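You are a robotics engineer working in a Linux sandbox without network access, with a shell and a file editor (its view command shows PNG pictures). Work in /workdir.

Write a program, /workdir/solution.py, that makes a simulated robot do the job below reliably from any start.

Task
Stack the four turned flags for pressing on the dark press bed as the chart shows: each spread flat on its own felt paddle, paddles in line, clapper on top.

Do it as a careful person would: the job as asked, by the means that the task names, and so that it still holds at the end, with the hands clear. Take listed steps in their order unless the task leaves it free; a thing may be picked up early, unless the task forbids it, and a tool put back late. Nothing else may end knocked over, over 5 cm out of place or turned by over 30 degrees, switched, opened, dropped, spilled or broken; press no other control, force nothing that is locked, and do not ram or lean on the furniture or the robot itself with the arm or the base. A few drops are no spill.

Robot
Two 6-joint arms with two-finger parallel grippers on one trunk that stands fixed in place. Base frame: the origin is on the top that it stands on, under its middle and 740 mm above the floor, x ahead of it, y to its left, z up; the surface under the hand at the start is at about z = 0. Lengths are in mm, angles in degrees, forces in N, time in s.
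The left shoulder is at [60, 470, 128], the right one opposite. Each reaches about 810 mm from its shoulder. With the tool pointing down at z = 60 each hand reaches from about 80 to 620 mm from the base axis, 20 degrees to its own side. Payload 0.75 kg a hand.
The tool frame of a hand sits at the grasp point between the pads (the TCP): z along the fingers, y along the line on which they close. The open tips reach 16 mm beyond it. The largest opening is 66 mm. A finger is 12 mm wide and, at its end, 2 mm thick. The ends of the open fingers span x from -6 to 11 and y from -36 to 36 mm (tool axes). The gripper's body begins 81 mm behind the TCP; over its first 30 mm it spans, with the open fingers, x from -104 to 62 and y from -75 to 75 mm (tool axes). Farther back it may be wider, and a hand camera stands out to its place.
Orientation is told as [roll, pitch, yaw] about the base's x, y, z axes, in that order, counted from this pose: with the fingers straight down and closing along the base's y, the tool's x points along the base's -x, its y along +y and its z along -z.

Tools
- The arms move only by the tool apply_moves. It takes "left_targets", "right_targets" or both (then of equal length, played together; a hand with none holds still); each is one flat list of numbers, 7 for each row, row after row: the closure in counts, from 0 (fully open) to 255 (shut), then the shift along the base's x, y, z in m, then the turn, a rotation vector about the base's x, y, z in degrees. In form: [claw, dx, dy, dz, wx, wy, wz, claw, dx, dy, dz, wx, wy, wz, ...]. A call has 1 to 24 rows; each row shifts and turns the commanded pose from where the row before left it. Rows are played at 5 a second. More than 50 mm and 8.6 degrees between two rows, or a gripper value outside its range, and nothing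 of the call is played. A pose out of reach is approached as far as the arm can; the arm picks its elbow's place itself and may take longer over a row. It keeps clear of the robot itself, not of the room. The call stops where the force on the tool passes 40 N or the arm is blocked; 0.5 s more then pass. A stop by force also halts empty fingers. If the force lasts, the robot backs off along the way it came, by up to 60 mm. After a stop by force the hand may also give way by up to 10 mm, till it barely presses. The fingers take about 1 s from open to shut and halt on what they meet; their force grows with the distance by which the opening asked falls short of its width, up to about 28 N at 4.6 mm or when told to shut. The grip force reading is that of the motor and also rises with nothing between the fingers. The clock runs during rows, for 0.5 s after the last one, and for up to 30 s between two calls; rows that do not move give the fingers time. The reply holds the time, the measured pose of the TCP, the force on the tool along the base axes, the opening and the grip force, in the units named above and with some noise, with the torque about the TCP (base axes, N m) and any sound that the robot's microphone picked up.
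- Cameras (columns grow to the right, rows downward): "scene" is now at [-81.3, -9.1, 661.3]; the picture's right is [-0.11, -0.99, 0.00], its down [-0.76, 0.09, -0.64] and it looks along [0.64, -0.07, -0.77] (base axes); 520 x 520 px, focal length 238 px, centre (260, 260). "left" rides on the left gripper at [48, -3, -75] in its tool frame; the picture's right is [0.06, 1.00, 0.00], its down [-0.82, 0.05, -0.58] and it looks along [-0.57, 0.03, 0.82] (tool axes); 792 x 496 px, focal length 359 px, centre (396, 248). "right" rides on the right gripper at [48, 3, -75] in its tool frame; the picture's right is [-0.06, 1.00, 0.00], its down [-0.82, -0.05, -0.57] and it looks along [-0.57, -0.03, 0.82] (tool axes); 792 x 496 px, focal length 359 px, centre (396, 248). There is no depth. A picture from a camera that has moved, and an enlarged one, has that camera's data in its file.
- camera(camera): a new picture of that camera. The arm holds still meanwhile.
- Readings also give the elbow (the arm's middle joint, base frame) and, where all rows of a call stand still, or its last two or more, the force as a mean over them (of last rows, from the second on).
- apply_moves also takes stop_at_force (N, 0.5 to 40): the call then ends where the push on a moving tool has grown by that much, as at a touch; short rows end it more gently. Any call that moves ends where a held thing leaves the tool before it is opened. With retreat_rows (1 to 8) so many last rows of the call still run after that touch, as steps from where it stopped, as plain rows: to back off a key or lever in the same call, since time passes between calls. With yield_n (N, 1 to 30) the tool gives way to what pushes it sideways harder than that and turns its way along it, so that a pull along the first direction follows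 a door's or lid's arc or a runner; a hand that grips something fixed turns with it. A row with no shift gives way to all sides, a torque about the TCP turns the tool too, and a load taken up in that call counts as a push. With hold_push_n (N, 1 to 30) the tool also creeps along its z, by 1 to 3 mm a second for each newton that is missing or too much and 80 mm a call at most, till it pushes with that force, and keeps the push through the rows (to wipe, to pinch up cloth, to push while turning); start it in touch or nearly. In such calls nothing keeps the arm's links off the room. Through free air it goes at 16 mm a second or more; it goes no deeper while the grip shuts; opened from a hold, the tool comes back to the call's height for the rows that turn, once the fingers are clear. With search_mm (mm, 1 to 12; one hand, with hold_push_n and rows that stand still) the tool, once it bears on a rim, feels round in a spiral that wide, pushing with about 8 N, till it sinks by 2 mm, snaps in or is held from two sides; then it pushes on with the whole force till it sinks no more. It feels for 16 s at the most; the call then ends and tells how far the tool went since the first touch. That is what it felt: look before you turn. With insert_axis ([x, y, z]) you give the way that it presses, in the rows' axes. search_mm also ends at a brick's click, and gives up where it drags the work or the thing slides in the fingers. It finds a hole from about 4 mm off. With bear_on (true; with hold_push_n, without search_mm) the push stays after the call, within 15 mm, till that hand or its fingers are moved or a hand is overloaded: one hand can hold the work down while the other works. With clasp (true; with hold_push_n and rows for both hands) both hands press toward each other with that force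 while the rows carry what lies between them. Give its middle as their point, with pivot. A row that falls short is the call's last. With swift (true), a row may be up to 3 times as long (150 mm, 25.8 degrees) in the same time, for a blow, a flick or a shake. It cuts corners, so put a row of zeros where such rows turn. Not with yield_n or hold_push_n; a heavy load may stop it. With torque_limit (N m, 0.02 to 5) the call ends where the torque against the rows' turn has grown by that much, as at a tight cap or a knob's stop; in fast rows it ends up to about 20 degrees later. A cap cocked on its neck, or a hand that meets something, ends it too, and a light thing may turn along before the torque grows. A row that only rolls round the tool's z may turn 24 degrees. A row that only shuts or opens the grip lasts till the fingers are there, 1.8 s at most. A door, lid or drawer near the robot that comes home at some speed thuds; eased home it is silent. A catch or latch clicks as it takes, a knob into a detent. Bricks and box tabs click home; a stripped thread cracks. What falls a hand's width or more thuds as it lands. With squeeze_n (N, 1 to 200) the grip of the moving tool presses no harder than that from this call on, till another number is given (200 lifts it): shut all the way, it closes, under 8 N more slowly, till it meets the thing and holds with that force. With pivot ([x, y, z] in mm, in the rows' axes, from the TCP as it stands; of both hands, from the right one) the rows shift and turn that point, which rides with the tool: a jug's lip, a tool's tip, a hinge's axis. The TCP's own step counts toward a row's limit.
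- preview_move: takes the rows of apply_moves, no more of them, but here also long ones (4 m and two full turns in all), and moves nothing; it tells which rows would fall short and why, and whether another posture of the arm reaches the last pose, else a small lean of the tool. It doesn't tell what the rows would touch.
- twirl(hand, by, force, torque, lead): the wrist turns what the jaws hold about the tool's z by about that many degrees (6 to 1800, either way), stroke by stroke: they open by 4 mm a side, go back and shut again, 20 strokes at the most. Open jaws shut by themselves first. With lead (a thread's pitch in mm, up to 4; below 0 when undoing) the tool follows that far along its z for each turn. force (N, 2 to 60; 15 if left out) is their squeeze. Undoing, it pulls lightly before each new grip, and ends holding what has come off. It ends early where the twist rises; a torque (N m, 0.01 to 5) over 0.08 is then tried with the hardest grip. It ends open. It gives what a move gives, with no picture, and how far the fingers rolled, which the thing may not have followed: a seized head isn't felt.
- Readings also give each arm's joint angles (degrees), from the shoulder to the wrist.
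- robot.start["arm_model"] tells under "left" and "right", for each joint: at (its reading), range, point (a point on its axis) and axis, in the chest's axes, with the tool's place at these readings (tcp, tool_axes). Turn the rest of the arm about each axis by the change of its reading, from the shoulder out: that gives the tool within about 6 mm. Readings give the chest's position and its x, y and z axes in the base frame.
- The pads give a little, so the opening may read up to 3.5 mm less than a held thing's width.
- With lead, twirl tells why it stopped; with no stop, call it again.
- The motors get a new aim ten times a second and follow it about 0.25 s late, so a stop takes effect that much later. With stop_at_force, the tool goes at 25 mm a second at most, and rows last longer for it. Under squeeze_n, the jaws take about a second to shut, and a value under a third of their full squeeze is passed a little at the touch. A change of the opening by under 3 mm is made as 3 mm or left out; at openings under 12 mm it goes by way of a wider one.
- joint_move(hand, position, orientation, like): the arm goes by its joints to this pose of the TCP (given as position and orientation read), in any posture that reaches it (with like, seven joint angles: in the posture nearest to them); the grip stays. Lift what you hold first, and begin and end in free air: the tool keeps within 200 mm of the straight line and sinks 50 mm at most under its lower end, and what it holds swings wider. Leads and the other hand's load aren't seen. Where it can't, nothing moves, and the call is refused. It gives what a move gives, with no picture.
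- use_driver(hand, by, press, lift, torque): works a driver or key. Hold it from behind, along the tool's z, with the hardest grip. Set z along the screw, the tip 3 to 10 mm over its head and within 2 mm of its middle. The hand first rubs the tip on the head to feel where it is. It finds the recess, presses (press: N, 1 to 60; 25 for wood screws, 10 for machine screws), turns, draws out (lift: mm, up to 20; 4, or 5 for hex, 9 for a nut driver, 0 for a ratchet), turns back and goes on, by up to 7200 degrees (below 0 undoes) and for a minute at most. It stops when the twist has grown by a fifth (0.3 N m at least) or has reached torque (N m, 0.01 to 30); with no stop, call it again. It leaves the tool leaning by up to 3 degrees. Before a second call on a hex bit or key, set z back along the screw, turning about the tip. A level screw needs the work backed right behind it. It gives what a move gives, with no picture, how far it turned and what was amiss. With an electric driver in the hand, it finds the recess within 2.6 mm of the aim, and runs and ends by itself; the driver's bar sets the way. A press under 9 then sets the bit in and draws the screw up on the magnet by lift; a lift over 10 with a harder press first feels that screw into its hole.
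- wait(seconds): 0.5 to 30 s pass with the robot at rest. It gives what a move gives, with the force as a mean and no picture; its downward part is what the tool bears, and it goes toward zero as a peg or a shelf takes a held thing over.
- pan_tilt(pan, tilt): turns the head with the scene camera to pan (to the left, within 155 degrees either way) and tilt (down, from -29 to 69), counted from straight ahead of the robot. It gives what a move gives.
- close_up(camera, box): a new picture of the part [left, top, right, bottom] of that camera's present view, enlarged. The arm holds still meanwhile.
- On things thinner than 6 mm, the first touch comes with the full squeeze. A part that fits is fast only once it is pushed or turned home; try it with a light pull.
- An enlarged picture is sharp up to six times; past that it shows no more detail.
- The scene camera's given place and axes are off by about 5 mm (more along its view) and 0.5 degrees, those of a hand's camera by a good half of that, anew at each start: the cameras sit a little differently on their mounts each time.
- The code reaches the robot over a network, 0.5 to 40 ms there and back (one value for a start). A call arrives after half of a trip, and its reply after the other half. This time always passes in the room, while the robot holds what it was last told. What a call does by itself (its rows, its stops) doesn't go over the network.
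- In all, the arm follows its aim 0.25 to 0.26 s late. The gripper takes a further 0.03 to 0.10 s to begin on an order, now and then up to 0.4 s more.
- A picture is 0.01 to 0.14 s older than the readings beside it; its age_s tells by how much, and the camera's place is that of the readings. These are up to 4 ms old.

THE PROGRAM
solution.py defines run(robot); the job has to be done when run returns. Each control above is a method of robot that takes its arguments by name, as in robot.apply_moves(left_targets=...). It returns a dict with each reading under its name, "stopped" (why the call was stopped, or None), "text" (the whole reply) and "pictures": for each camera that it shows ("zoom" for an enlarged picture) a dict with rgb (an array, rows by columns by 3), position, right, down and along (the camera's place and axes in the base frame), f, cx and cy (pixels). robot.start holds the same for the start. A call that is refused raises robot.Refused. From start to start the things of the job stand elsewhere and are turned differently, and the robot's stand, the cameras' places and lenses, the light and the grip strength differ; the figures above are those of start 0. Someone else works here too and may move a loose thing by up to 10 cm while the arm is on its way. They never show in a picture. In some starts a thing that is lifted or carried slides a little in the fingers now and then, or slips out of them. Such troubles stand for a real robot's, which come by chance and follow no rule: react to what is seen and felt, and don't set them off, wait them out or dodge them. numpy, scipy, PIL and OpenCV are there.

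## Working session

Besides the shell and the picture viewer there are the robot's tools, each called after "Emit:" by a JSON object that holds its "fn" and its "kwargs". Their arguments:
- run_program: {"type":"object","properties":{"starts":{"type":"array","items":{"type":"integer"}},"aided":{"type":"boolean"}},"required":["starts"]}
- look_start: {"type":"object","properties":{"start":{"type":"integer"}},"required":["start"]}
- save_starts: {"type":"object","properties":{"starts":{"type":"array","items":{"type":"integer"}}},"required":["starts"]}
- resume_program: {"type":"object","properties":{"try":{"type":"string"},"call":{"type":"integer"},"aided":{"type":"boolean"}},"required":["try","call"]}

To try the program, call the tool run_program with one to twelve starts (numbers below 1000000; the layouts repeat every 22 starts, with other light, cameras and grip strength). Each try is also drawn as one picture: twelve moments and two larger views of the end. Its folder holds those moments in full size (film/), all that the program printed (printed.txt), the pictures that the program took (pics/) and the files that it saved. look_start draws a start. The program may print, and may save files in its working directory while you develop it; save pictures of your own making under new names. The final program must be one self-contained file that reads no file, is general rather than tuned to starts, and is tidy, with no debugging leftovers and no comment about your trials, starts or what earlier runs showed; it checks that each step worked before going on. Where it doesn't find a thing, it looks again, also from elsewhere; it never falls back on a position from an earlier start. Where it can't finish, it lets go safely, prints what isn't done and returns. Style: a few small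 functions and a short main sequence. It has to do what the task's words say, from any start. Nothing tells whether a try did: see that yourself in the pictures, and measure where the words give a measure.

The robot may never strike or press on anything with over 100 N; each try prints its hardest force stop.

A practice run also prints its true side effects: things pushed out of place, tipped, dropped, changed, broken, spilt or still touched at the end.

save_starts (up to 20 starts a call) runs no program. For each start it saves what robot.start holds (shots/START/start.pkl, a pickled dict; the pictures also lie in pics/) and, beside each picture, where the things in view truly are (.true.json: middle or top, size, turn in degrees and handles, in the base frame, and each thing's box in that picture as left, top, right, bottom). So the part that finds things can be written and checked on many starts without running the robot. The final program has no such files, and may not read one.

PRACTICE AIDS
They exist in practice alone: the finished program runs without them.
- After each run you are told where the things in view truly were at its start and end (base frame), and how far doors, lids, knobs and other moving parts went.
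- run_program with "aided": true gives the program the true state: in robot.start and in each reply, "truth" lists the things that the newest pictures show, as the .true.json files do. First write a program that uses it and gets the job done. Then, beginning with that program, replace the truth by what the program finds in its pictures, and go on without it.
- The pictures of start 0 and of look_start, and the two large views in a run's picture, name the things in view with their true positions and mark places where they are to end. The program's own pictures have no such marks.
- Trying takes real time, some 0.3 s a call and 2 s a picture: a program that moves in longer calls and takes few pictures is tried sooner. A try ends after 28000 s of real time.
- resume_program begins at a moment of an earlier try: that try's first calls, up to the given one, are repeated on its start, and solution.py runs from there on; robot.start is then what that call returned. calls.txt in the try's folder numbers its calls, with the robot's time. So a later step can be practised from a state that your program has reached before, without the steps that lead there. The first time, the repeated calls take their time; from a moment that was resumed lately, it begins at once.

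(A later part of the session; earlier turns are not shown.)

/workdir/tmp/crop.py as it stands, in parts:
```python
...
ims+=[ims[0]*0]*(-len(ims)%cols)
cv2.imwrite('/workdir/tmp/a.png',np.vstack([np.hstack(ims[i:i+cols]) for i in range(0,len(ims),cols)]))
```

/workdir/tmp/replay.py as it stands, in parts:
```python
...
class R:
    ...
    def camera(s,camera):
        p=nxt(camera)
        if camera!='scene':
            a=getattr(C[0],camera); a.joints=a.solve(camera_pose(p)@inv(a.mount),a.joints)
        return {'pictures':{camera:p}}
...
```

```bash
cd /workdir && python3 - <<'E'
import cv2,glob,numpy as np
ims=[]
for n in (159,191,192,204,207,225):
    f=glob.glob(f'runs/081_start21687/pics/{n:03d}_*.png')[0]; im=cv2.imread(f); print(f,im.shape)
    im=cv2.resize(im,(640,400)); cv2.putText(im,str(n),(5,20),0,.7,(0,255,255),2); ims.append(im)
cv2.imwrite('tmp/a.png',np.vstack([np.hstack(ims[:2]),np.hstack(ims[2:4]),np.hstack(ims[4:])]))
E
cat src/c_arm.py
```

```text
runs/081_start21687/pics/159_right.png (496, 792, 3)
runs/081_start21687/pics/191_zoom.png (520, 520, 3)
runs/081_start21687/pics/192_zoom.png (520, 520, 3)
runs/081_start21687/pics/204_right.png (496, 792, 3)
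runs/081_start21687/pics/207_right.png (496, 792, 3)
runs/081_start21687/pics/225_right.png (496, 792, 3)
# ---------------------------------------------------------------- arms

JOINTS = [0, 1, 3, 4, 5, 6]                           # the joints that move, of the seven read
SAG = np.array([0, 1.0, 0.35, 0, 0, 0])               # how far gravity draws each past its aim
PLAY = np.array([0.12, 0.8, 0.4, 0.15, 0.18, 0.12])   # how far friction holds each back
JOINT_DOUBT = np.array([0.5, 0.6, 0.6, 2, 1.2, 3])    # how far a joint may be from its reading
DRIFT = np.array([3, 3, 2.5, 0.35, 0.35, 0.35])       # what that leaves unexplained, per 300 mm
ELBOW_ROOM = 513                                      # beyond this y an elbow is too near the side wall
WIDEST = 66
TIPS = pose(z=16)                                     # the hand, seen from between its fingertips
FINGER = np.array([*product((-6, 5), (0, 3), [-16]), *product((-21, 22), (5.5, 38), [42])])
RACK = np.array([*product((-25, 28), (7, 60), (43, 60))])
BODY = np.array([*product((-62, 20, 104), (-75, 0, 75), [81]), *product((-70, -40), (-20, 20), [60])])


def moving_parts(gap):
    """The corners of both fingers and of the racks that carry them."""
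    return np.array([(part + (0, gap / 2, 0)) * (1, side, 1) for part in (FINGER, RACK) for side in (-1, 1)])


def fingertip_error(picture, mount):
    """How far from their given place the open fingertips appear to the hand's camera."""
    view, brightness = View(picture, np.eye(4), mount), cv2.GaussianBlur(picture["rgb"], (0, 0), 0.8).max(2)
    corners, rays = np.array([[-6, -33, -16], [-6, 33, -16]]), []
    for side, (column, row) in zip((-1, 1), view.project(corners).astype(int) - (45, 35)):
        window = brightness[row:row + 95, column:column + 90]
        dark = np.uint8(window < min(0.45 * np.percentile(window, 85), 75))
        labels = cv2.connectedComponents(cv2.morphologyEx(dark, cv2.MORPH_OPEN, np.ones((2, 2))))[1]
        rows, columns = np.nonzero(labels == np.bincount(labels[labels > 0], minlength=1).argmax())
        tip = (rows + side * columns / 2).argmin()
        rays.append(mount[:3, :3] @ [*((column + columns[tip], row + rows[tip]) - view.centre) / view.focus, 1])
    depths = np.linalg.lstsq(np.c_[-rays[0], rays[1]], corners[1] - corners[0], rcond=None)[0]
    return mount[:3, 3] + depths @ rays / 2 - corners.mean(0)


class Arm:
    """One arm: its kinematics, moves that allow for friction, and its true pose as seen."""

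    def __init__(self, robot, side):
        self.robot, self.side = robot, side
        model, chest = robot.start["arm_model"][side], robot.start["chest position"]
        self.home, self.limits, self.axes, self.pivots = (
            np.array(model[key], float)[JOINTS] for key in ("at", "range", "axis", "point"))
        self.axes /= norm(self.axes, axis=1)[:, None]
        self.pivots += chest
        self.at_home = self.read_pose(robot.start)
        self.mount = inv(self.at_home) @ camera_pose(robot.start["pictures"][side])
        self.tip_errors = [fingertip_error(robot.start["pictures"][side], self.mount)]
        self.no_go = []                        # poses at which it has had trouble
        self.load = self.origin = None         # what it holds, and where that lay
        self.grip = self.first_grip = None     # the hand's pose on the load, now and when taken
        self.opening, self.way = WIDEST, np.array([0, 1, 1, 0, 0, 0])
        self.error = np.zeros(12)    # of each joint, then of the hand as a twist
        self.doubt = self.first_doubt = spread(*JOINT_DOUBT, 5, 5, 5, 0.4, 0.4, 0.4)
        self.read(robot.start)
        self.forget_aim()

    def read_pose(self, reply):
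        roll, pitch, yaw = reply[self.side + "_orientation"]
        return pose(*reply[self.side + "_position"], yaw, pitch, roll)

    def read(self, reply):
        self.joints = np.array(reply[self.side + "_joint angles"])[JOINTS]
        self.gap, self.squeeze = reply[self.side + "_finger_gap"], reply[self.side + "_finger_force"]
        self.support = reply[self.side + "_contact_force"][2]
        self.refine(self.read_pose(reply))

    def refine(self, hand):
        joints = self.solve(hand, self.joints)
        if abs(joints - self.joints).max() < 2:
            self.joints = joints

    @property
    def holding(self):
        return self.gap > 0.9 and self.squeeze > 1.2

    def forward(self, joints):
        """The hand's pose at these joint angles, and its twist for one degree of each."""
        chain, axes, pivots = np.eye(4), [], []
        for axis, pivot, angle in zip(self.axes, self.pivots, joints - self.home):
            axes.append(chain[:3, :3] @ axis)
            pivots.append(apply(chain, pivot))
            turn = rotation(axis * angle)
            chain = chain @ frame(pivot - turn @ pivot, turn)
        hand = chain @ self.at_home
        return hand, np.c_[np.radians(np.cross(axes, hand[:3, 3] - pivots)), axes].T

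    def elbow(self, joints):
        waist, shoulder = (rotation(axis * angle) for axis, angle in zip(self.axes, (joints - self.home)[:2]))
        return self.pivots[1] + waist @ shoulder @ (self.pivots[2] - self.pivots[1])

    def solve(self, hand, joints):
        for _ in range(15):
            now, jacobian = self.forward(joints)
            step = np.linalg.lstsq(jacobian, between(now, hand), rcond=None)[0]
            joints = joints + np.clip(step, -25, 25)
            if abs(step).max() < 0.01:
                return joints
        return np.full(6, np.nan)

    def pose_at(self, joints):
        """Where the hand truly is at these readings, going by what its camera has seen."""
        return nudged(self.forward(joints + self.error[:6])[0], self.error[6:])

    @property
    def pose(self):
        return self.pose_at(self.joints)

    def joints_for(self, hand, margin=(1, 1, 4, 1, 1, 1)):
        """The readings at which the hand truly has this pose, or None if it is out of reach."""
        x, y, z = apply(hand, (0, 0, 200)) - self.pivots[1]
        if norm((x, y, z)) > 630:
            return None
        bearing = np.degrees(np.arctan2(y, x))
        waist, roll = self.axes[0, 2] * np.array([bearing, wrapped(bearing - heading(hand))])
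        joints = self.solve(nudged(hand, -self.error[6:]), np.array([waist, 15, 80, 0, 85, roll])) - self.error[:6]
        joints[5] = wrapped(joints[5])
        inside = (joints > self.limits[:, 0] + margin) & (joints < self.limits[:, 1] - margin)
        return joints if inside.all() else None

    def reachable(self, hand):
        """The pose, or if there is no straight way to it, one that is upright or a little nearer or farther."""
        inward = unit((self.pivots[1] - hand[:3, 3]) * (1, 1, 0))
        options = (pose(*way * inward) @ one for way in (0, 20, -20, 40, -40, 70, 100)
                   for one in (hand, pose(*hand[:3, 3], heading(hand))))
        return next((one for one in options if self.line(self.joints, one) is not None), hand)

    def view(self):
        picture = self.robot.camera(camera=self.side)["pictures"][self.side]
        self.refine(camera_pose(picture) @ inv(self.mount))
        if self.gap > WIDEST - 1:
            self.tip_errors.append(fingertip_error(picture, self.mount))
        errors = [error for error in self.tip_errors if norm(error) < 16] or [np.zeros(3)]
        view = View(picture, self.pose, pose(*-np.median(errors, 0)) @ self.mount)
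        for part in moving_parts(self.gap):
            view.mask(apply(self.pose, part))
        return view

    @property
    def error_effect(self):
        return np.c_[self.forward(self.joints)[1], np.eye(6)]

    @property
    def pose_doubt(self):
        return self.error_effect @ self.doubt @ self.error_effect.T

    def learn(self, correction, remaining):
        """Put a correction of the hand's pose down to errors of the joints (a Kalman step)."""
        gain = self.doubt @ self.error_effect.T @ inv(self.pose_doubt)
        self.doubt = self.doubt - gain @ (self.pose_doubt - remaining) @ gain.T
        self.error = self.error + gain @ correction

    def forget_aim(self):
        """Estimate the commanded joints anew, after the robot has changed them by itself."""
        self.aim = self.joints - SAG + PLAY * self.way

    def play(self, twists, **options):
        """Play rows of shifts and turns; a stop is trouble."""
        rows = [[round(255 * (1 - self.opening / WIDEST)), *twist[:3] / 1000, *twist[3:]] for twist in twists]
        for first in range(0, len(rows), 24):
            targets = {self.side + "_targets": np.ravel(rows[first:first + 24]).tolist()}
            reply = self.robot.apply_moves(**targets, **options)
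            self.read(reply)
            if reply["stopped"]:
                self.forget_aim()
                raise Trouble(f"the {self.side} arm was stopped: {reply['stopped']}")

    def line(self, start, hand, stride=30, pivot=(0, 0, 0)):
        """Joint angles that take a point of the hand along a straight line, gently at both ends.

        The hand turns about the vertical, so that a level load stays level.
        """
        goal = self.joints_for(hand)
        if goal is None:
            return None
        first, last = (self.forward(joints)[0] @ pose(*pivot) for joints in (start, goal))
        by_joints = self.axes[0, 2] * ((goal - start)[0] - (goal - start)[5])
        turn = by_joints + wrapped(heading(last) - heading(first) - by_joints)
        shift, lean = np.split(between(first, frame(last[:3, 3], rotation((0, 0, -turn)) @ last[:3, :3])), 2)
        count, path = int(max(norm(shift) / stride, norm([turn, *lean / 2]) / 5.5)) + 1, [start]
        for part in (1 - np.cos(np.linspace(0, np.pi, count + 1)[1:])) / 2:
            axes = rotation((0, 0, part * turn)) @ rotation(part * lean) @ first[:3, :3]
            path.append(self.solve(frame(first[:3, 3] + part * shift - axes @ pivot, axes), path[-1]))
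            inside = (path[-1] > self.limits[:, 0] - 1) & (path[-1] < self.limits[:, 1] + 1)
            if not inside.all() or self.elbow(path[-1])[1] > max(ELBOW_ROOM, self.elbow(start)[1] + 2):
                return None
        return path[1:]

    def follow(self, hand, stride, pivot=(0, 0, 0), **options):
        """Play a line to the pose, each joint aimed past its friction; returns the joints' miss."""
        path = self.line(self.joints, hand, stride, pivot)
        if path is None:
            raise Trouble(f"the {self.side} arm can't reach {hand[:3, 3].round()}")
        twists, last = [], self.joints
        for joints in path:
            moving = abs(joints - last) > 0.12
            self.way, last = np.where(moving, np.sign(joints - last), self.way), np.where(moving, joints, last)
            aim = np.where(moving, joints - SAG + PLAY * self.way, self.aim)
            twist, self.aim = between(self.forward(self.aim)[0], self.forward(aim)[0]), aim
            parts = int(max(norm(twist[:3]) / 49, norm(twist[3:]) / 8.5)) + 1
            twists += [twist / parts] * parts
        travelled = sum(norm(twist[:3]) / 300 + norm(twist[3:]) / 90 for twist in twists)
        self.doubt = self.doubt + travelled * spread(*np.zeros(6), *DRIFT)
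        self.play(twists, **options)
        return self.joints - path[-1]

    def move(self, hand, stride=30, within=12, pivot=(0, 0, 0)):
        """Go straight to the pose, and correct what is left down to about `within` mm, unless the hand touches down."""
        for bearable in (35, 20, 20, within + 7):
            lag = self.follow(hand, stride, pivot)
            self.aim = self.aim + 0.6 * lag.clip(-1.5, 1.5)
            miss, borne = between(self.pose, hand), self.support > 15
            miss = max(norm(miss[:3]), 2.5 * norm(miss[3:]))
            if borne:
                self.follow(raised(self.pose, 2), 4)
            if miss > (within + 7 if borne else bearable):
                self.forget_aim()
                self.no_go.append(hand)
                raise Trouble(f"the {self.side} arm fell short of {hand[:3, 3].round()}")
            if borne or miss < within:
                return

    def touch_down(self, hand, force):
        """Sink onto a pose in short steps until something bears the hand, then push steadily."""
        self.move(raised(hand, 11), 8, within=1.5)
        free = min(self.support, 5)
        for height in (6, *range(4, -11, -1)):
            self.follow(raised(hand, height), 4)
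            if self.support > max(free, 3) + 3:
                break
        self.press(force, 4)

    def press(self, force, rows, **options):
        """Hold a steady push on what is below."""
        before = self.pose
        self.play([np.zeros(6)] * rows, hold_push_n=force, insert_axis=[0, 0, -1], **options)
        self.aim = self.solve(raised(self.forward(self.aim)[0], (self.pose - before)[2, 3]), self.aim)

    def fingers(self, opening):
        if opening != self.opening:
            self.opening = opening
            self.play([np.zeros(6)], squeeze_n=200)
```

View /workdir/tmp/a.png

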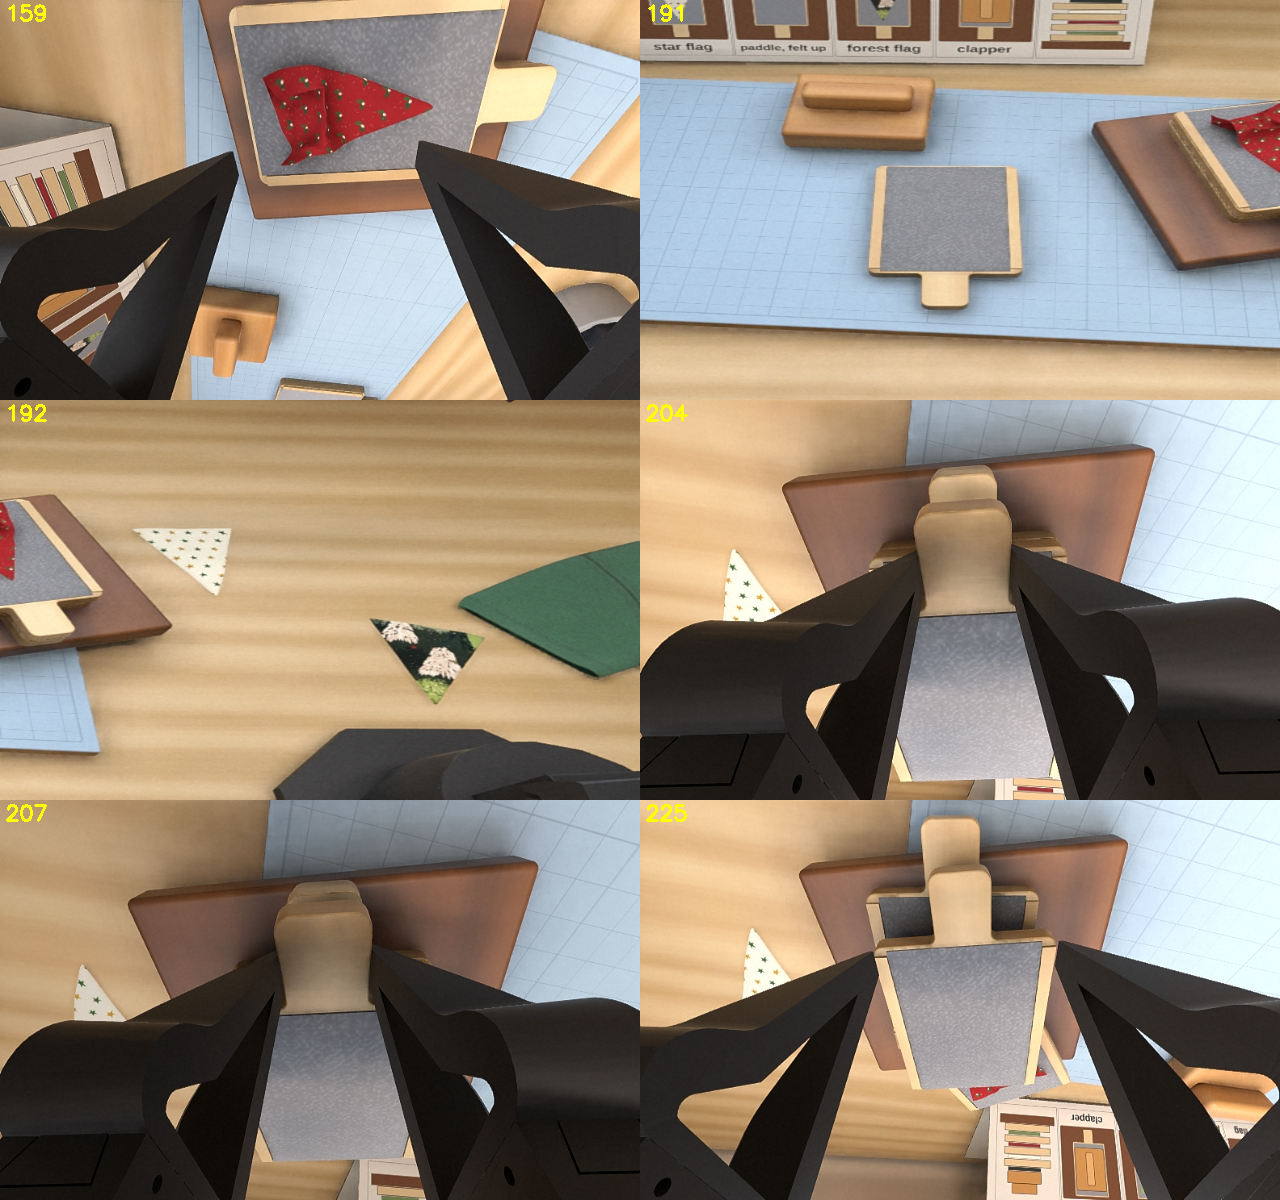

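```bash
cd /workdir && cat src/a_geometry.py src/b_vision.py
```

```text
"""Stack four flags for pressing as the chart shows: paddle, flag, ..., clapper.

Lengths are in mm and angles in degrees. A pose is a 4 x 4 matrix in the base frame.
A hand's pose has z pointing back along the fingers and y along their closing line.
"""
from itertools import product

import cv2
import numpy as np
from numpy.linalg import inv, norm
from scipy.linalg import block_diag

CHART_ORDER = ("deer", "holly", "star", "forest")


class Trouble(Exception):
    """A step did not work out; look again before going on."""


# ---------------------------------------------------------------- geometry

def rotation(vector):
    return cv2.Rodrigues(np.radians(np.asarray(vector, float)))[0]


def frame(position, axes):
    result = np.eye(4)
    result[:3, :3], result[:3, 3] = axes, position
    return result


def pose(x=0, y=0, z=0, yaw=0, pitch=0, roll=0):
    return frame((x, y, z), rotation((0, 0, yaw)) @ rotation((0, pitch, 0)) @ rotation((roll, 0, 0)))


def nudged(start, twist):
    """The pose shifted by twist[:3] and turned about its own origin by twist[3:]."""
    return frame(start[:3, 3] + twist[:3], rotation(twist[3:]) @ start[:3, :3])


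def between(start, end):
    """The twist that takes one pose to another."""
    turn = cv2.Rodrigues(end[:3, :3] @ start[:3, :3].T)[0].ravel()
    return np.r_[end[:3, 3] - start[:3, 3], np.degrees(turn)]


def spread(*twist):
    """The doubt (a covariance) about a pose that may be wrong by about this twist."""
    return np.diag(np.square(twist))


def apply(transform, points):
    return np.asarray(points) @ transform[:3, :3].T + transform[:3, 3]


def raised(start, by):
    return pose(z=by) @ start


def heading(of):
    return np.degrees(np.arctan2(of[1, 0], of[0, 0]))


def tilt(of):
    return np.degrees(np.arccos(min(of[2, 2], 1)))


def wrapped(angle, period=360):
    return (angle + period / 2) % period - period / 2


# ---------------------------------------------------------------- the things

# Colours as (log red/blue, log red/green, log brightness), counted from the table top's.
COLOUR_GAIN = np.array([1.0, 1.5, 0.45])
COLOURS = {name: COLOUR_GAIN * value for name, value in dict(
    table=(0, 0, 0), board=(-0.6, -0.26, -0.04), bed=(0.04, 0.12, -0.4), wood=(0, 0, 0.15),
    felt=(-0.42, -0.15, -0.25), clapper=(0.23, 0.12, -0.3), deer=(-0.07, -0.07, -0.47),
    holly=(0.75, 1, -0.84), star=(-0.27, -0.11, 0.23), forest=(-0.25, -0.19, -0.85)).items()}


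class Shape:
    """Outline and bulk of one kind of thing, in a frame at the middle of its underside.

    edges: (start, end, height seen from outside, from inside, colour inside, outside or None)
    boxes: (least x, greatest x, half width, height, colour on top)
    give: how far the true edges may be from these
    """

    def __init__(self, edges, boxes, yaws, give=1):
        self.edges, self.boxes, self.yaws, self.give = edges, boxes, yaws, give
        self.lines = []
        for start, end, *_ in edges:
            along = np.subtract(end, start)
            points = np.linspace(start, end, int(norm(along) / 4) + 1)
            self.lines.append((np.c_[points, np.zeros(len(points))],
                               np.array([along[1], -along[0], 0]) / norm(along)))
        self.rim = np.vstack([points for points, _ in self.lines])


def sides(back, front, half, trim, which, *looks):
    """Edges of a rectangle, short of its corners: front, left, back, right."""
    ends = {"f": ((front, trim - half), (front, half - trim)), "l": ((front - trim, half), (back + trim, half)),
            "b": ((back, half - trim), (back, trim - half)), "r": ((back + trim, -half), (front - trim, -half))}
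    return [(*ends[side], *looks) for side in which]


def flag_shape(colour, crease=0):
    """A pennant, shortened by what the crease of a pinch takes up."""
    side = np.array([[-62, 1.8], [-5, 23.4], [25, 34.8], [30, 36.7]]) + np.outer((1, 1, -1, -1), (crease / 2, 0))
    side, base = side if crease else side[[0, 3]], 33.3 - crease / 2
    ends = [((base, -34), (base, 34)), *zip(side[1:], side), *zip(side * (1, -1), side[1:] * (1, -1))]
    return Shape([(*pair, 1, 1, colour, None) for pair in ends], [], range(0, 360, 5), 1 + crease / 4)


FELT_EDGES = (sides(-66, 66, 42.2, 5, "lr", 13, 10.7, "felt", "wood")
              + sides(-66, 66, 42.2, 5, "bf", 10.7, 9, "felt", "wood"))
SHAPES = {
    "board": Shape(sides(-160, 160, 380, 5, "flbr", 12, 12, "board", None),
                   [(-160, 160, 380, 12, "board")], range(-12, 13)),
    "bed": Shape(sides(-93.5, 93.5, 93.5, 8, "flbr", 3.5, 22.5, "bed", None),
                 [(-95, 95, 95, 24, "bed")], range(-45, 45, 3)),
    "felt": Shape(FELT_EDGES[:3], [], []),
    "paddle": Shape(FELT_EDGES + sides(-67.5, 67.5, 49.7, 8, "lr", 0.5, 13, "wood", None)
                    + sides(-103.5, -67.5, 15, 5, "lbr", 0, 10, "wood", None),
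                    [(-67.5, 67.5, 50, 13, "felt"), (-103.5, -67.5, 15, 10, "wood")], range(0, 360, 5)),
    "clapper": Shape(sides(-51, 51, 46, 8, "flbr", 2, 27, "clapper", None),
                     [(-52, 52, 47, 30, "clapper"), (-42, 42, 13, 56, "clapper")], range(0, 180, 5)),
    **{name: flag_shape(name) for name in CHART_ORDER}}
CREASED = {name: flag_shape(name, 11) for name in CHART_ORDER}    # flags that have been pinched
ROOMY_PADDLE = Shape(FELT_EDGES, [(-77, 77, 59, 13, "felt"), (-113, -67, 24, 13, "wood")], [])

KNOWN = spread(1.5, 1.5, 0.5, 0.3, 0.3, 0.8)
FLAT = spread(5, 5, 0.5, 0.3, 0.3, 4)
FREE = spread(5, 5, 3, 4, 4, 4)
STEADY = spread(*[0.1] * 6)


class Thing:
    def __init__(self, kind, where, shape=None):
        self.kind, self.shape, self.pose = kind, shape or SHAPES[kind], where
        self.matched = self.shown = 0

    @property
    def place(self):
        return self.pose[:3, 3]

    @property
    def rim(self):
        return apply(self.pose, self.shape.rim)

    @property
    def confirmed(self):
        """Whether the last picture showed its outline where it was expected."""
        return self.matched >= max(10, 0.55 * self.shown)

    def distance(self, points):
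        """How far outside its footprint the points lie, for each of its boxes."""
        x, y, _ = np.moveaxis(apply(inv(self.pose), points), -1, 0)
        return [np.maximum(np.maximum(back - x, x - front), abs(y) - half)
                for back, front, half, *_ in self.shape.boxes]

    def hides(self, eye, points):
        eye, points = apply(inv(self.pose), eye), apply(inv(self.pose), points)
        hidden, ray = np.zeros(points.shape[:-1], bool), points - eye + 1e-6
        short = 1 - 6 / norm(ray, axis=-1)
        for back, front, half, height, _ in self.shape.boxes:
            one = (np.array([back - 1, -half - 1, 1]) - eye) / ray
            other = (np.array([front + 1, half + 1, height]) - eye) / ray
            hidden |= np.minimum(one, other).max(-1) < np.minimum(np.maximum(one, other).min(-1), short)
        return hidden


def ground(things, points, below=np.inf, margin=0):
    """Height and colour of the top surface at the points, of things that stand below a height."""
    height = np.zeros(np.shape(points)[:-1])
    colour = np.zeros(np.shape(points))
    for thing in things:
        if thing.place[2] < below:
            for box, distance in zip(thing.shape.boxes, thing.distance(points)):
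                over = (distance < margin) & (thing.place[2] + box[3] > height)
                height = np.where(over, thing.place[2] + box[3], height)
                colour = np.where(over[..., None], COLOURS[box[4]], colour)
    return height, colour


# ---------------------------------------------------------------- pictures

class View:
    """A picture, taken by a camera that is mounted on some carrier."""

    def __init__(self, picture, carrier, mount):
        self.carrier, self.mount = carrier, mount
        self.focus, self.centre = picture["f"], np.array([picture["cx"], picture["cy"]]) - 0.5
        logs = np.log(cv2.GaussianBlur(picture["rgb"].astype(np.float32), (0, 0), 1) + 12)
        red, green, blue = np.moveaxis(logs, -1, 0)
        self.colours = (np.dstack([red - blue, red - green, logs.mean(2)]) * COLOUR_GAIN).astype(np.float32)
        self.clear = np.pad(np.ones(np.subtract(red.shape, 6), np.float32), 3)

    @property
    def camera(self):
        return self.carrier @ self.mount

    @property
    def eye(self):
        return self.camera[:3, 3]

    def project(self, points):
        local = apply(inv(self.camera), points)
        return self.centre + self.focus * local[..., :2] / np.maximum(local[..., 2:], 1)

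    def mask(self, points):
        outline = cv2.convexHull(self.project(points).astype(np.int32))
        cv2.fillConvexPoly(self.clear, outline, 0)
        cv2.polylines(self.clear, [outline], True, 0, 6)

    def shows(self, points, things):
        shown = sample(cv2.erode(self.clear, np.ones((7, 7))), self.project(points)) > 0.99
        for thing in things:
            shown &= ~thing.hides(self.eye, points)
        return shown


def grid(where, half_length, half_width, pitch):
    """Points that cover a rectangle in the plane of a pose."""
    x, y = np.meshgrid(np.arange(-half_length, half_length + 1, pitch), np.arange(-half_width, half_width + 1, pitch))
    return apply(where, np.dstack([x, y, 0 * x]))


def patches(marked):
    """The marked cells of a grid without specks, numbered by the patch that they belong to."""
    return cv2.connectedComponents(cv2.morphologyEx(np.uint8(marked), cv2.MORPH_OPEN, np.ones((3, 3))))[1]


def camera_pose(picture):
    axes = np.c_[picture["right"], picture["down"], picture["along"]]
    left, _, right = np.linalg.svd(axes)
    return frame(picture["position"], left @ right)


def sample(image, pixels):
    grid = np.atleast_2d(pixels[..., 0]).astype(np.float32), np.atleast_2d(pixels[..., 1]).astype(np.float32)
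    return cv2.remap(image, *grid, cv2.INTER_LINEAR).reshape(pixels.shape[:-1] + image.shape[2:])


def unit(vectors):
    return vectors / (norm(vectors, axis=-1, keepdims=True) + 1e-9)


def backdrop(view, things, points, level):
    """The colours seen past the points, of what lies no higher than a level."""
    height, rays = np.full(len(points), level), points - view.eye
    for _ in range(3):
        spots = view.eye + rays * ((height - view.eye[2]) / np.minimum(rays[:, 2], -1))[:, None]
        top, colours = ground(things, spots, level - 7)
        height = np.minimum(top, height)
    return colours


def outline(view, thing, things):
    """Points of a thing's edges that the view shows: places, outward normals, colour steps."""
    parts = []
    for (points, normal), (_, _, low, high, inside, outside) in zip(thing.shape.lines, thing.shape.edges):
        points, normal = apply(thing.pose, points), thing.pose[:3, :3] @ normal
        points = points + thing.pose[:3, 2] * (low if (view.eye - points[0]) @ normal > 0 else high)
        beyond = COLOURS[outside] if outside else backdrop(view, things, points + 2 * normal, thing.place[2])
        parts.append(np.c_[points, np.broadcast_to(normal, points.shape),
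                           np.broadcast_to(COLOURS[inside] - beyond, points.shape)])
    parts = np.vstack(parts)
    return parts[view.shows(parts[:, :3], [other for other in things if other is not thing])]


def edge_offsets(view, pixels, across, steps, reach):
    """How many pixels along `across` each expected colour step is found; nan if it is not."""
    span = np.arange(-int(reach.max()) - 3, int(reach.max()) + 4)
    lines = pixels[:, None] + span[:, None] * across[:, None]
    level = np.einsum("ijk,ik->ij", sample(view.colours, lines), unit(steps))
    level[sample(view.clear, lines) < 0.99] = np.nan
    drop = (level[:, :-4] + level[:, 1:-3] - level[:, 3:-1] - level[:, 4:]) / 2
    before, peak, after, span = drop[:, :-2], drop[:, 1:-1], drop[:, 2:], span[3:-3]
    plain = 0.35 * norm(steps, axis=1, keepdims=True).clip(0.2)
    found = (peak > 0.3 * plain) & (peak >= before) & (peak > after) & (abs(span) <= reach[:, None])
    merit = np.where(found, np.minimum(peak / plain, 1 + peak / plain / 10) * (1.5 - abs(span) / reach[:, None] / 2), 0)
    best = np.arange(len(pixels)), merit.argmax(1)
    shift = 0.5 * (before - after)[best] / np.minimum((before - 2 * peak + after)[best], -1e-6)
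    return np.where(found[best], span[best[1]] + shift, np.nan)


def fit(view, things, slack, camera_doubt=STEADY):
    """Fit the view's carrier and the things in `slack` to the edges in the picture.

    Returns the carrier's correction, what doubt remains about it, and the things' fitted poses.
    """
    doubt = block_diag(camera_doubt, *slack.values())
    prior, change = inv(doubt), np.zeros(len(doubt))
    carrier, copies = view.carrier, {thing: Thing(thing.kind, thing.pose, thing.shape) for thing in slack}
    scene = [copies.get(thing, thing) for thing in things]
    certainty = prior
    for width in (2.5, 2, 1.3, 0.8, 0.4, 0.2, 0.1):
        outlines = [outline(view, copy, scene) for copy in copies.values()]
        owner = np.repeat(np.arange(len(outlines)), [len(part) for part in outlines])
        points, normals, steps = np.hsplit(np.vstack(outlines), 3)
        if not len(points):
            owner = close = np.zeros(0, int)
            break
        pixels = view.project(points)
        slope = np.stack([view.project(points + step) - pixels for step in np.eye(3)], -1)
        along = np.einsum("ijk,ik->ij", slope, np.cross(normals, (0, 0, 1)))
        across = unit(along[:, ::-1] * (1, -1))
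        across *= np.sign(np.einsum("ijk,ik,ij->i", slope, normals, across))[:, None]
        pull = np.einsum("ij,ijk->ik", across, slope)
        rows = np.zeros((len(points), len(slack) + 1, 6))
        middles = np.array([copy.place for copy in copies.values()])[owner]
        rows[:, 0] = -np.c_[pull, np.radians(np.cross(points - view.carrier[:3, 3], pull))]
        rows[np.arange(len(points)), owner + 1] = np.c_[pull, np.radians(np.cross(points - middles, pull))]
        rows = rows.reshape(len(points), -1)
        give = np.array([thing.shape.give for thing in slack])[owner] * norm(pull, axis=1)
        reach = np.maximum(width * np.sqrt((rows @ doubt * rows).sum(1)), give - 1).clip(3, 60)
        offsets = edge_offsets(view, pixels, across, steps, reach)
        found, offsets, step = ~np.isnan(offsets), np.nan_to_num(offsets), np.zeros(len(doubt))
        for _ in range(4):
            weights = 0.25 * found / (1 + (4 * (offsets - rows @ step) / reach) ** 2)
            certainty = rows.T * weights @ rows + prior
            step = np.linalg.solve(certainty, rows.T @ (weights * offsets) - prior @ change)
        close = found & (abs(offsets - rows @ step) < give.clip(1.3))
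        change += step
        view.carrier = nudged(carrier, change[:6])
        for (thing, copy), twist in zip(copies.items(), change[6:].reshape(-1, 6)):
            copy.pose = nudged(thing.pose, twist)
    for index, thing in enumerate(slack):
        thing.matched, thing.shown = close[owner == index].sum(), (owner == index).sum()
    return change[:6], inv(certainty)[:6, :6], {thing: copy.pose for thing, copy in copies.items()}


def candidates(view, things, shape, height, area, count):
    """The poses in an area at which a shape's outline fits the view best."""
    pitch = 2.5
    pad = int(abs(shape.rim).max() * 1.5 / pitch)
    xs, ys = np.arange(*area[:2], pitch), np.arange(*area[2:], pitch)
    floor = np.dstack([*np.meshgrid(xs, ys, indexing="ij"), np.full((len(xs), len(ys)), height)])
    beneath, toward = ground(things, floor, height - 7)[1], (view.eye - floor).astype(np.float32)

    def slopes(level, inside, outside):
        points = floor + (0, 0, level)
        colours = cv2.GaussianBlur(sample(view.colours, view.project(points)), (0, 0), 0.9)
        step = unit(COLOURS[inside] - (COLOURS[outside] if outside else beneath))
        slope = np.array([(part * step).sum(-1) for part in np.gradient(-colours, axis=(0, 1))])
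        shown = cv2.erode(view.shows(points, things).astype(np.float32), np.ones((3, 3)))
        return np.float32([*slope / np.sqrt((slope ** 2).sum(0) + 0.025 ** 2), shown])

    layers = {key: slopes(*key) for key in {(level, *edge[4:]) for edge in shape.edges for level in edge[2:4]}}
    best, best_yaw = np.zeros((2, *floor.shape[:2]), np.float32)
    for yaw in shape.yaws:
        score, turned = np.zeros_like(best), pose(yaw=yaw)
        for (points, normal), (_, _, low, high, *colours) in zip(shape.lines, shape.edges):
            normal = np.float32(apply(turned, normal))
            x, y, shown = np.where(toward @ normal > 0, layers[low, *colours], layers[high, *colours])
            merit = np.pad(shown * ((x * normal[0] + y * normal[1]).clip(0) ** 3 - 0.3), pad)
            for i, j in np.round(apply(turned, points[::2])[:, :2] / pitch).astype(int) + pad:
                score += merit[i:i + len(xs), j:j + len(ys)]
        best_yaw[score > best] = yaw
        best = np.maximum(best, score)
    poses = []
    for _ in range(count):
        i, j = np.unravel_index(best.argmax(), best.shape)
        if best[i, j] > 2:
            poses.append(pose(xs[i], ys[j], height, best_yaw[i, j]))
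        cv2.circle(best, (int(j), int(i)), 16, 0, -1)
    return poses
```

```bash
cd /workdir && python3 tmp/layers.py 140 081_start21003:295:-236:-68 081_start21117:320:-200:-61 081_start21231:337:-214:-103 081_start21345:306:-290:-91 081_start21459:313:-223:-77 081_start21573:352:-264:-90 081_start21801:349:-226:-99 081_start21915:310:-249:-77 081_start22029:370:-263:-72 081_start22143:312:-245:-100 081_start22258:364:-275:-78; nproc
```

```text
2
```

View /workdir/tmp/a.png

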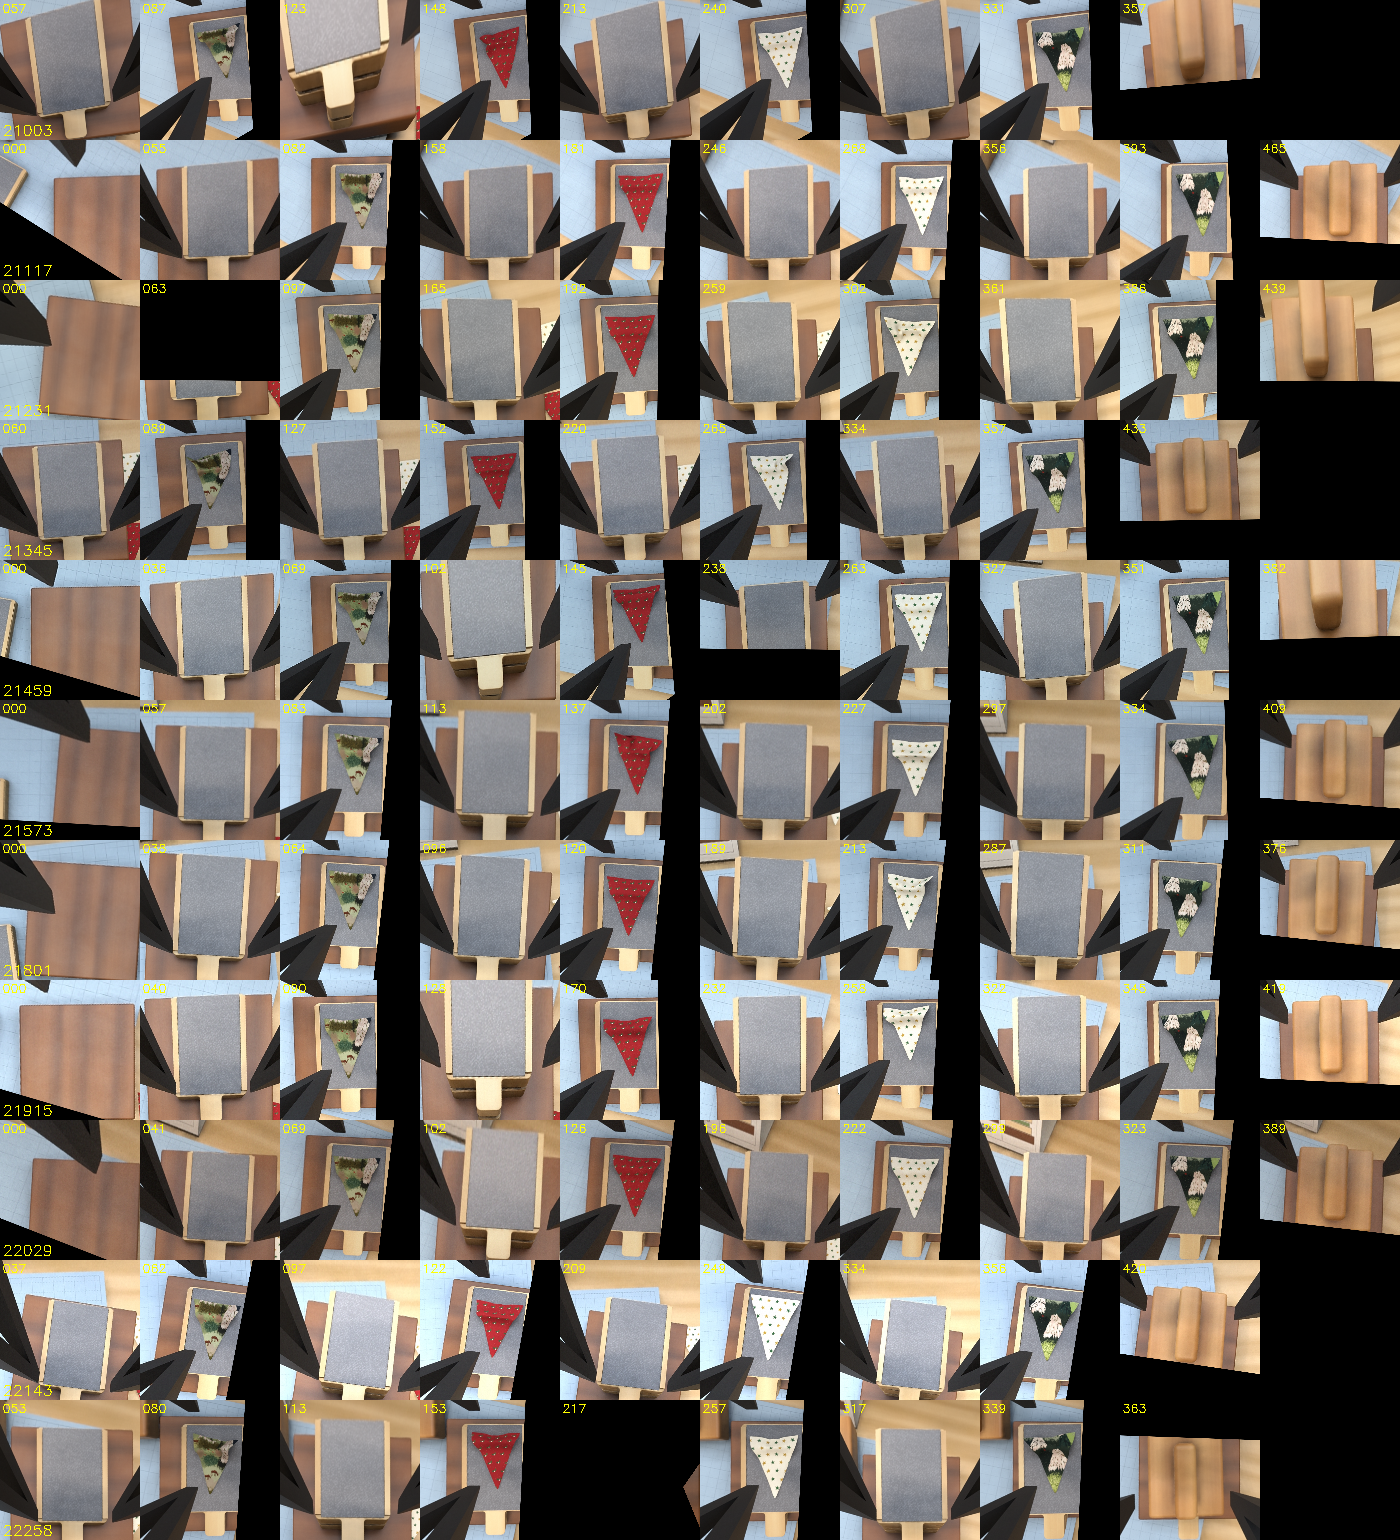

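```bash
cd /workdir && cat > solution.py <<'E'
def run(robot):
    s = robot.start
    print({k: s[k] for k in s if k.startswith("right_") and "joint" not in k and "elbow" not in k})
    r = robot.camera(camera="scene")
    for t in r.get("truth", []):
        if "paddle" in str(t)[:60] or "holly" in str(t)[:60]:
            print(str(t)[:260])
E
cat dev/hook.py | head -60
```

```text
import pickle
np.set_printoptions(precision=1,suppress=True,linewidth=200)
SYM=dict(bed=90,clapper=180,board=180)
def true_things(r):
    T=[]
    for t in r.get('truth',[]):
        c=np.array(t['centre'],float); nm=t['name']
        if 'paddle' in nm: o=Thing('paddle',pose(c[0],c[1],c[2]-7,t['yaw']+90)@pose(18))
        elif 'bed' in nm: o=Thing('bed',pose(c[0],c[1],c[2]-12,t['yaw']))
        elif 'board' in nm: o=Thing('board',pose(c[0],c[1],0,t['yaw']+90))
        elif 'clapper' in nm: o=Thing('clapper',pose(c[0],c[1],c[2]-28,t['yaw']+90))
        elif 'flag' in nm:
            C=np.array(t['own_corners'][:3]); m=C.mean(0); d=m-C[2]; o=Thing(nm.split()[1],pose(m[0],m[1],m[2]-1,np.degrees(np.arctan2(d[1],d[0]))))
        else: continue
        o.raw=t; T.append(o)
    return T
class Log:
    def __init__(s,robot): s.r=robot; s.start=robot.start; s.Refused=robot.Refused; s.log=[('start',{},robot.start)]; s.last=robot.start; s.f=open('dev.txt','w'); s.T=true_things(robot.start); s.looks=[]
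    def __getattr__(s,n):
        def f(**k):
            r=getattr(s.r,n)(**k); s.log.append((n,k,r)); s.last=r if 'time_s' in r else s.last
            if r.get('pictures'): s.T=true_things(r)
            if r.get('stopped') or r.get('sound'): s.say('!!',r.get('stopped'),r.get('sound'))
            return r
        return f
    def say(s,*a): print(len(s.log)-1,'t%.0f'%s.last['time_s'],*a,file=s.f,flush=True)
    def save(s): pickle.dump(s.log,open('log.pkl','wb')); pickle.dump(s.looks,open('looks.pkl','wb'))
def brief(p): return '(%.0f %.0f %.0f|%.0f t%.1f)'%(*p[:3,3],heading(p),tilt(p))
def versus(rb,t):
    O=[o for o in rb.T if o.kind==t.kind]
    if not O: return ''
    o=min(O,key=lambda o:norm(o.place-t.place)); e=t.place-o.place
    return 'err[%.0f %.0f %.0f|%.0f] T%s %s'%(*e,wrapped(heading(t.pose)-heading(o.pose),SYM.get(t.kind,360)),o.raw.get('tilt',''),o.raw.get('lies_open',''))
def wrap(owner,name,after=None,before=None):
    old=owner[name] if isinstance(owner,dict) else getattr(owner,name)
    def new(*a,**k):
        c=before(*a,**k) if before else None
        try: r=old(*a,**k)
        except Trouble as e: LOG.say('  xx',name,e); raise
        if after: after(c,r,*a,**k)
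        return r
    owner.__setitem__(name,new) if isinstance(owner,dict) else setattr(owner,name,new)
def keep(c,arm,view,target):
    LOG.looks.append(dict(call=len(LOG.log)-1,side=arm.side,carrier=view.carrier,mount=view.mount,gap=arm.gap,target=c.things.index(target) if target in c.things else None,things=[(t.kind,t.pose,t.matched,t.shown) for t in c.things]))
def looked(p,v,c,arm,target=None):
    target=target or arm.load; keep(c,arm,v,target); O=c.besides(target)
    LOG.say('  look',arm.side[0],between(p,arm.pose),'%d/%d'%(sum(t.matched for t in O),sum(t.shown for t in O)),*([target.kind,'%d/%d'%(target.matched,target.shown),brief(target.pose),versus(LOG,target)] if target else []))
wrap(Cell,'look',looked,lambda c,arm,target=None:arm.pose)
wrap(Cell,'survey',lambda p,r,c:LOG.say('survey stack',len(c.stack),*[t.kind[:3]+brief(t.pose) for t in c.things]))
wrap(Arm,'move',lambda n,r,a,h,*x,**k:LOG.say('    move',a.side[0],brief(h),'n%d'%(len(LOG.log)-n),between(a.pose,h),'F',np.array(LOG.last[a.side+'_contact_force']).round()),lambda *a,**k:len(LOG.log))
wrap(Arm,'press',lambda n,r,a,*x,**k:LOG.say('    press',brief(a.pose),'gap',a.gap,'F',LOG.last[a.side+'_contact_force']))
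wrap(Arm,'follow',lambda n,r,a,h,st,*x,**k:LOG.say('      step',brief(h),between(a.pose,h)[:3],'Fz',a.support) if st==4 else 0)
G=globals()
for nm in ('move_rigid','move_flag','slide'):
    wrap(G,nm,None,lambda c,arm,t,g,goal,nm=nm:LOG.say(nm,arm.side,t.kind,brief(t.pose),'grip',brief(g),'to',brief(goal() if callable(goal) else goal)))
wrap(G,'take_hold',lambda p,r,arm,*a:LOG.say('  hold gap',arm.gap))
wrap(G,'check_load',lambda p,r,c,arm:LOG.say('  grip change',between(p,arm.grip),'gap',arm.gap),lambda c,arm:arm.grip)
wrap(G,'add_layer',lambda p,r,c,kind:LOG.say('DONE',kind,len(c.stack)))
```

Emit:
{"fn": "resume_program", "kwargs": {"try": "081_start21687", "call": 183, "aided": true}}

```text
start 21687: the program ran to its end; ended at 227 s after 1 calls; force stops 0; side effects: press plate is still touched; picture: runs/083_start21687/film.png
truly, at the start (base frame, mm): felt paddle middle [255.0, 9.0, 19.0], turned -94.0 degrees; felt paddle middle [264.0, 139.0, 19.0], turned -94.0 degrees; felt paddle middle [272.0, 268.0, 19.0], turned -94.0 degrees; felt paddle middle [282.0, 449.0, 19.0], turned 153.0 degrees; turned deer flag middle [394.0, -505.0, 1.0], its own corners [[420.0, -543.0, 1.0], [420.0, -467.0, 1.0], [320.0, -505.0, 1.0], [320.0, -505.0, 1.0]], 100% lying open; turned holly flag middle [267.0, -396.0, 1.0], its own corners [[291.0, -435.0, 1.0], [294.0, -360.0, 1.0], [194.0, -393.0, 0.0], [194.0, -393.0, 0.0]], 100% lying open; turned star flag middle [395.0, -394.0, 1.0], its own corners [[422.0, -432.0, 1.0], [421.0, -356.0, 1.0], [322.0, -394.0, 0.0], [322.0, -394.0, 0.0]], 100% lying open; turned forest flag middle [259.0, -521.0, 1.0], its own corners [[272.0, -564.0, 1.0], [296.0, -493.0, 1.0], [189.0, -499.0, 0.0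], [189.0, -499.0, 0.0]], 100% lying open; wooden clapper middle [424.0, 62.0, 40.0], turned -4.0 degrees; dark press bed middle [334.0, -222.0, 24.0], turned -166.0 degrees; blue project board middle [321.0, 100.0, 6.0], turned -94.0 degrees; pressing chart middle [621.0, 48.0, 133.0], turned -91.0 degrees
truly, at the end (base frame, mm): felt paddle middle [325.0, -226.0, 43.0], turned -77.0 degrees; felt paddle middle [324.0, -227.0, 56.0], turned -77.0 degrees; felt paddle middle [322.0, -228.0, 73.0], turned -77.0 degrees; felt paddle middle [282.0, 449.0, 19.0], turned 153.0 degrees; turned star flag middle [395.0, -394.0, 1.0], its own corners [[422.0, -432.0, 1.0], [421.0, -356.0, 1.0], [322.0, -394.0, 0.0], [322.0, -394.0, 0.0]], 100% lying open; turned forest flag middle [259.0, -521.0, 1.0], its own corners [[272.0, -564.0, 1.0], [296.0, -493.0, 1.0], [189.0, -499.0, 0.0], [189.0, -499.0, 0.0]], 100% lying open; wooden clapper middle [424.0, 62.0, 40.0], turned -4.0 degrees; dark press bed middle [334.0, -222.0, 24.0], turned -166.0 degrees; blue project board middle [321.0, 100.0, 6.0], turned -94.0 degrees
{'right_position': [261.8, -241.6, 82.6], 'right_orientation': [0.4, -4.5, 9.4], 'right_contact_force': [-1.0, 0.4, 1.8], 'right_ft_torque': [-0.06, 0.11, 0.01], 'right_finger_gap': 29.2, 'right_finger_force': 23.3}
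{'name': 'felt paddle', 'centre': [325.0, -226.0, 43.0], 'size': [100.0, 171.0, 13.0], 'yaw': -77.0, 'tilt': 0, 'foot_top_z': [36.0, 49.0]}
{'name': 'felt paddle', 'centre': [324.0, -227.0, 56.0], 'size': [100.0, 171.0, 13.0], 'yaw': -77.0, 'tilt': 0, 'foot_top_z': [49.0, 62.0]}
{'name': 'felt paddle', 'centre': [322.0, -228.0, 73.0], 'size': [100.0, 171.0, 13.0], 'yaw': -77.0, 'tilt': 1, 'foot_top_z': [65.0, 81.0]}
{'name': 'felt paddle', 'centre': [282.0, 449.0, 19.0], 'size': [100.0, 171.0, 13.0], 'yaw': 153.0, 'tilt': 0, 'foot_top_z': [12.0, 25.0]}
{'name': 'turned holly flag', 'centre': [365.0, -217.0, 63.0], 'corners': [[297.0, -238.0, 62.0], [297.0, -238.0, 62.0], [401.0, -241.0, 65.0], [379.0, -176.0, 66.0]], 'top_z': 66.0, 'own_corners': [[401.0, -241.0, 65.0], [379.0, -176.0, 66.0], [297.0, -238.0,
```

Emit:
{"fn": "resume_program", "kwargs": {"try": "081_start21687", "call": 189, "aided": true}}

```text
start 21687: the program ran to its end; ended at 232 s after 1 calls; force stops 0; side effects: press plate is still touched; picture: runs/084_start21687/film.png
truly, at the start (base frame, mm): felt paddle middle [255.0, 9.0, 19.0], turned -94.0 degrees; felt paddle middle [264.0, 139.0, 19.0], turned -94.0 degrees; felt paddle middle [272.0, 268.0, 19.0], turned -94.0 degrees; felt paddle middle [282.0, 449.0, 19.0], turned 153.0 degrees; turned deer flag middle [394.0, -505.0, 1.0], its own corners [[420.0, -543.0, 1.0], [420.0, -467.0, 1.0], [320.0, -505.0, 1.0], [320.0, -505.0, 1.0]], 100% lying open; turned holly flag middle [267.0, -396.0, 1.0], its own corners [[291.0, -435.0, 1.0], [294.0, -360.0, 1.0], [194.0, -393.0, 0.0], [194.0, -393.0, 0.0]], 100% lying open; turned star flag middle [395.0, -394.0, 1.0], its own corners [[422.0, -432.0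, 1.0], [421.0, -356.0, 1.0], [322.0, -394.0, 0.0], [322.0, -394.0, 0.0]], 100% lying open; turned forest flag middle [259.0, -521.0, 1.0], its own corners [[272.0, -564.0, 1.0], [296.0, -493.0, 1.0], [189.0, -499.0, 0.0], [189.0, -499.0, 0.0]], 100% lying open; wooden clapper middle [424.0, 62.0, 40.0], turned -4.0 degrees; dark press bed middle [334.0, -222.0, 24.0], turned -166.0 degrees; blue project board middle [321.0, 100.0, 6.0], turned -94.0 degrees; pressing chart middle [621.0, 48.0, 133.0], turned -91.0 degrees
truly, at the end (base frame, mm): felt paddle middle [307.0, -238.0, 43.0], turned -80.0 degrees; felt paddle middle [368.0, -209.0, 56.0], turned -53.0 degrees; felt paddle middle [322.0, -227.0, 69.0], turned -77.0 degrees; felt paddle middle [282.0, 449.0, 19.0], turned 153.0 degrees; turned holly flag middle [395.0, -191.0, 63.0], its own corners [[439.0, -201.0, 65.0], [391.0, -147.0, 65.0], [340.0, -238.0, 61.0], [340.0, -238.0, 61.0]], 100% lying open; turned star flag middle [395.0, -394.0, 1.0], its own corners [[422.0, -432.0, 1.0], [421.0, -356.0, 1.0], [322.0, -394.0, 0.0], [322.0, -394.0, 0.0]], 100% lying open; turned forest flag middle [259.0, -521.0, 1.0], its own corners [[272.0, -564.0, 1.0], [296.0, -493.0, 1.0], [189.0, -499.0, 0.0], [189.0, -499.0, 0.0]], 100% lying open; wooden clapper middle [424.0, 62.0, 40.0], turned -4.0 degrees; dark press bed middle [334.0, -222.0, 24.0], turned -166.0 degrees; blue project board middle [321.0, 100.0, 6.0], turned -94.0 degrees
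{'right_position': [262.4, -241.3, 76.4], 'right_orientation': [0.4, -4.8, 9.5], 'right_contact_force': [-0.8, 0.2, 5.6], 'right_ft_torque': [0.04, 0.12, 0.04], 'right_finger_gap': 29.2, 'right_finger_force': 23.3}
{'name': 'felt paddle', 'centre': [307.0, -238.0, 43.0], 'size': [100.0, 171.0, 13.0], 'yaw': -80.0, 'tilt': 0, 'foot_top_z': [36.0, 49.0]}
{'name': 'felt paddle', 'centre': [368.0, -209.0, 56.0], 'size': [100.0, 171.0, 13.0], 'yaw': -53.0, 'tilt': 0, 'foot_top_z': [49.0, 62.0]}
{'name': 'felt paddle', 'centre': [322.0, -227.0, 69.0], 'size': [100.0, 171.0, 13.0], 'yaw': -77.0, 'tilt': 1, 'foot_top_z': [61.0, 77.0]}
{'name': 'felt paddle', 'centre': [282.0, 449.0, 19.0], 'size': [100.0, 171.0, 13.0], 'yaw': 153.0, 'tilt': 0, 'foot_top_z': [12.0, 25.0]}
{'name': 'turned holly flag', 'centre': [395.0, -191.0, 63.0], 'corners': [[340.0, -238.0, 61.0], [340.0, -238.0, 61.0], [439.0, -201.0, 65.0], [391.0, -147.0, 65.0]], 'top_z': 67.0, 'own_corners': [[439.0, -201.0, 65.0], [391.0, -147.0, 65.0], [340.0, -238.0,
```

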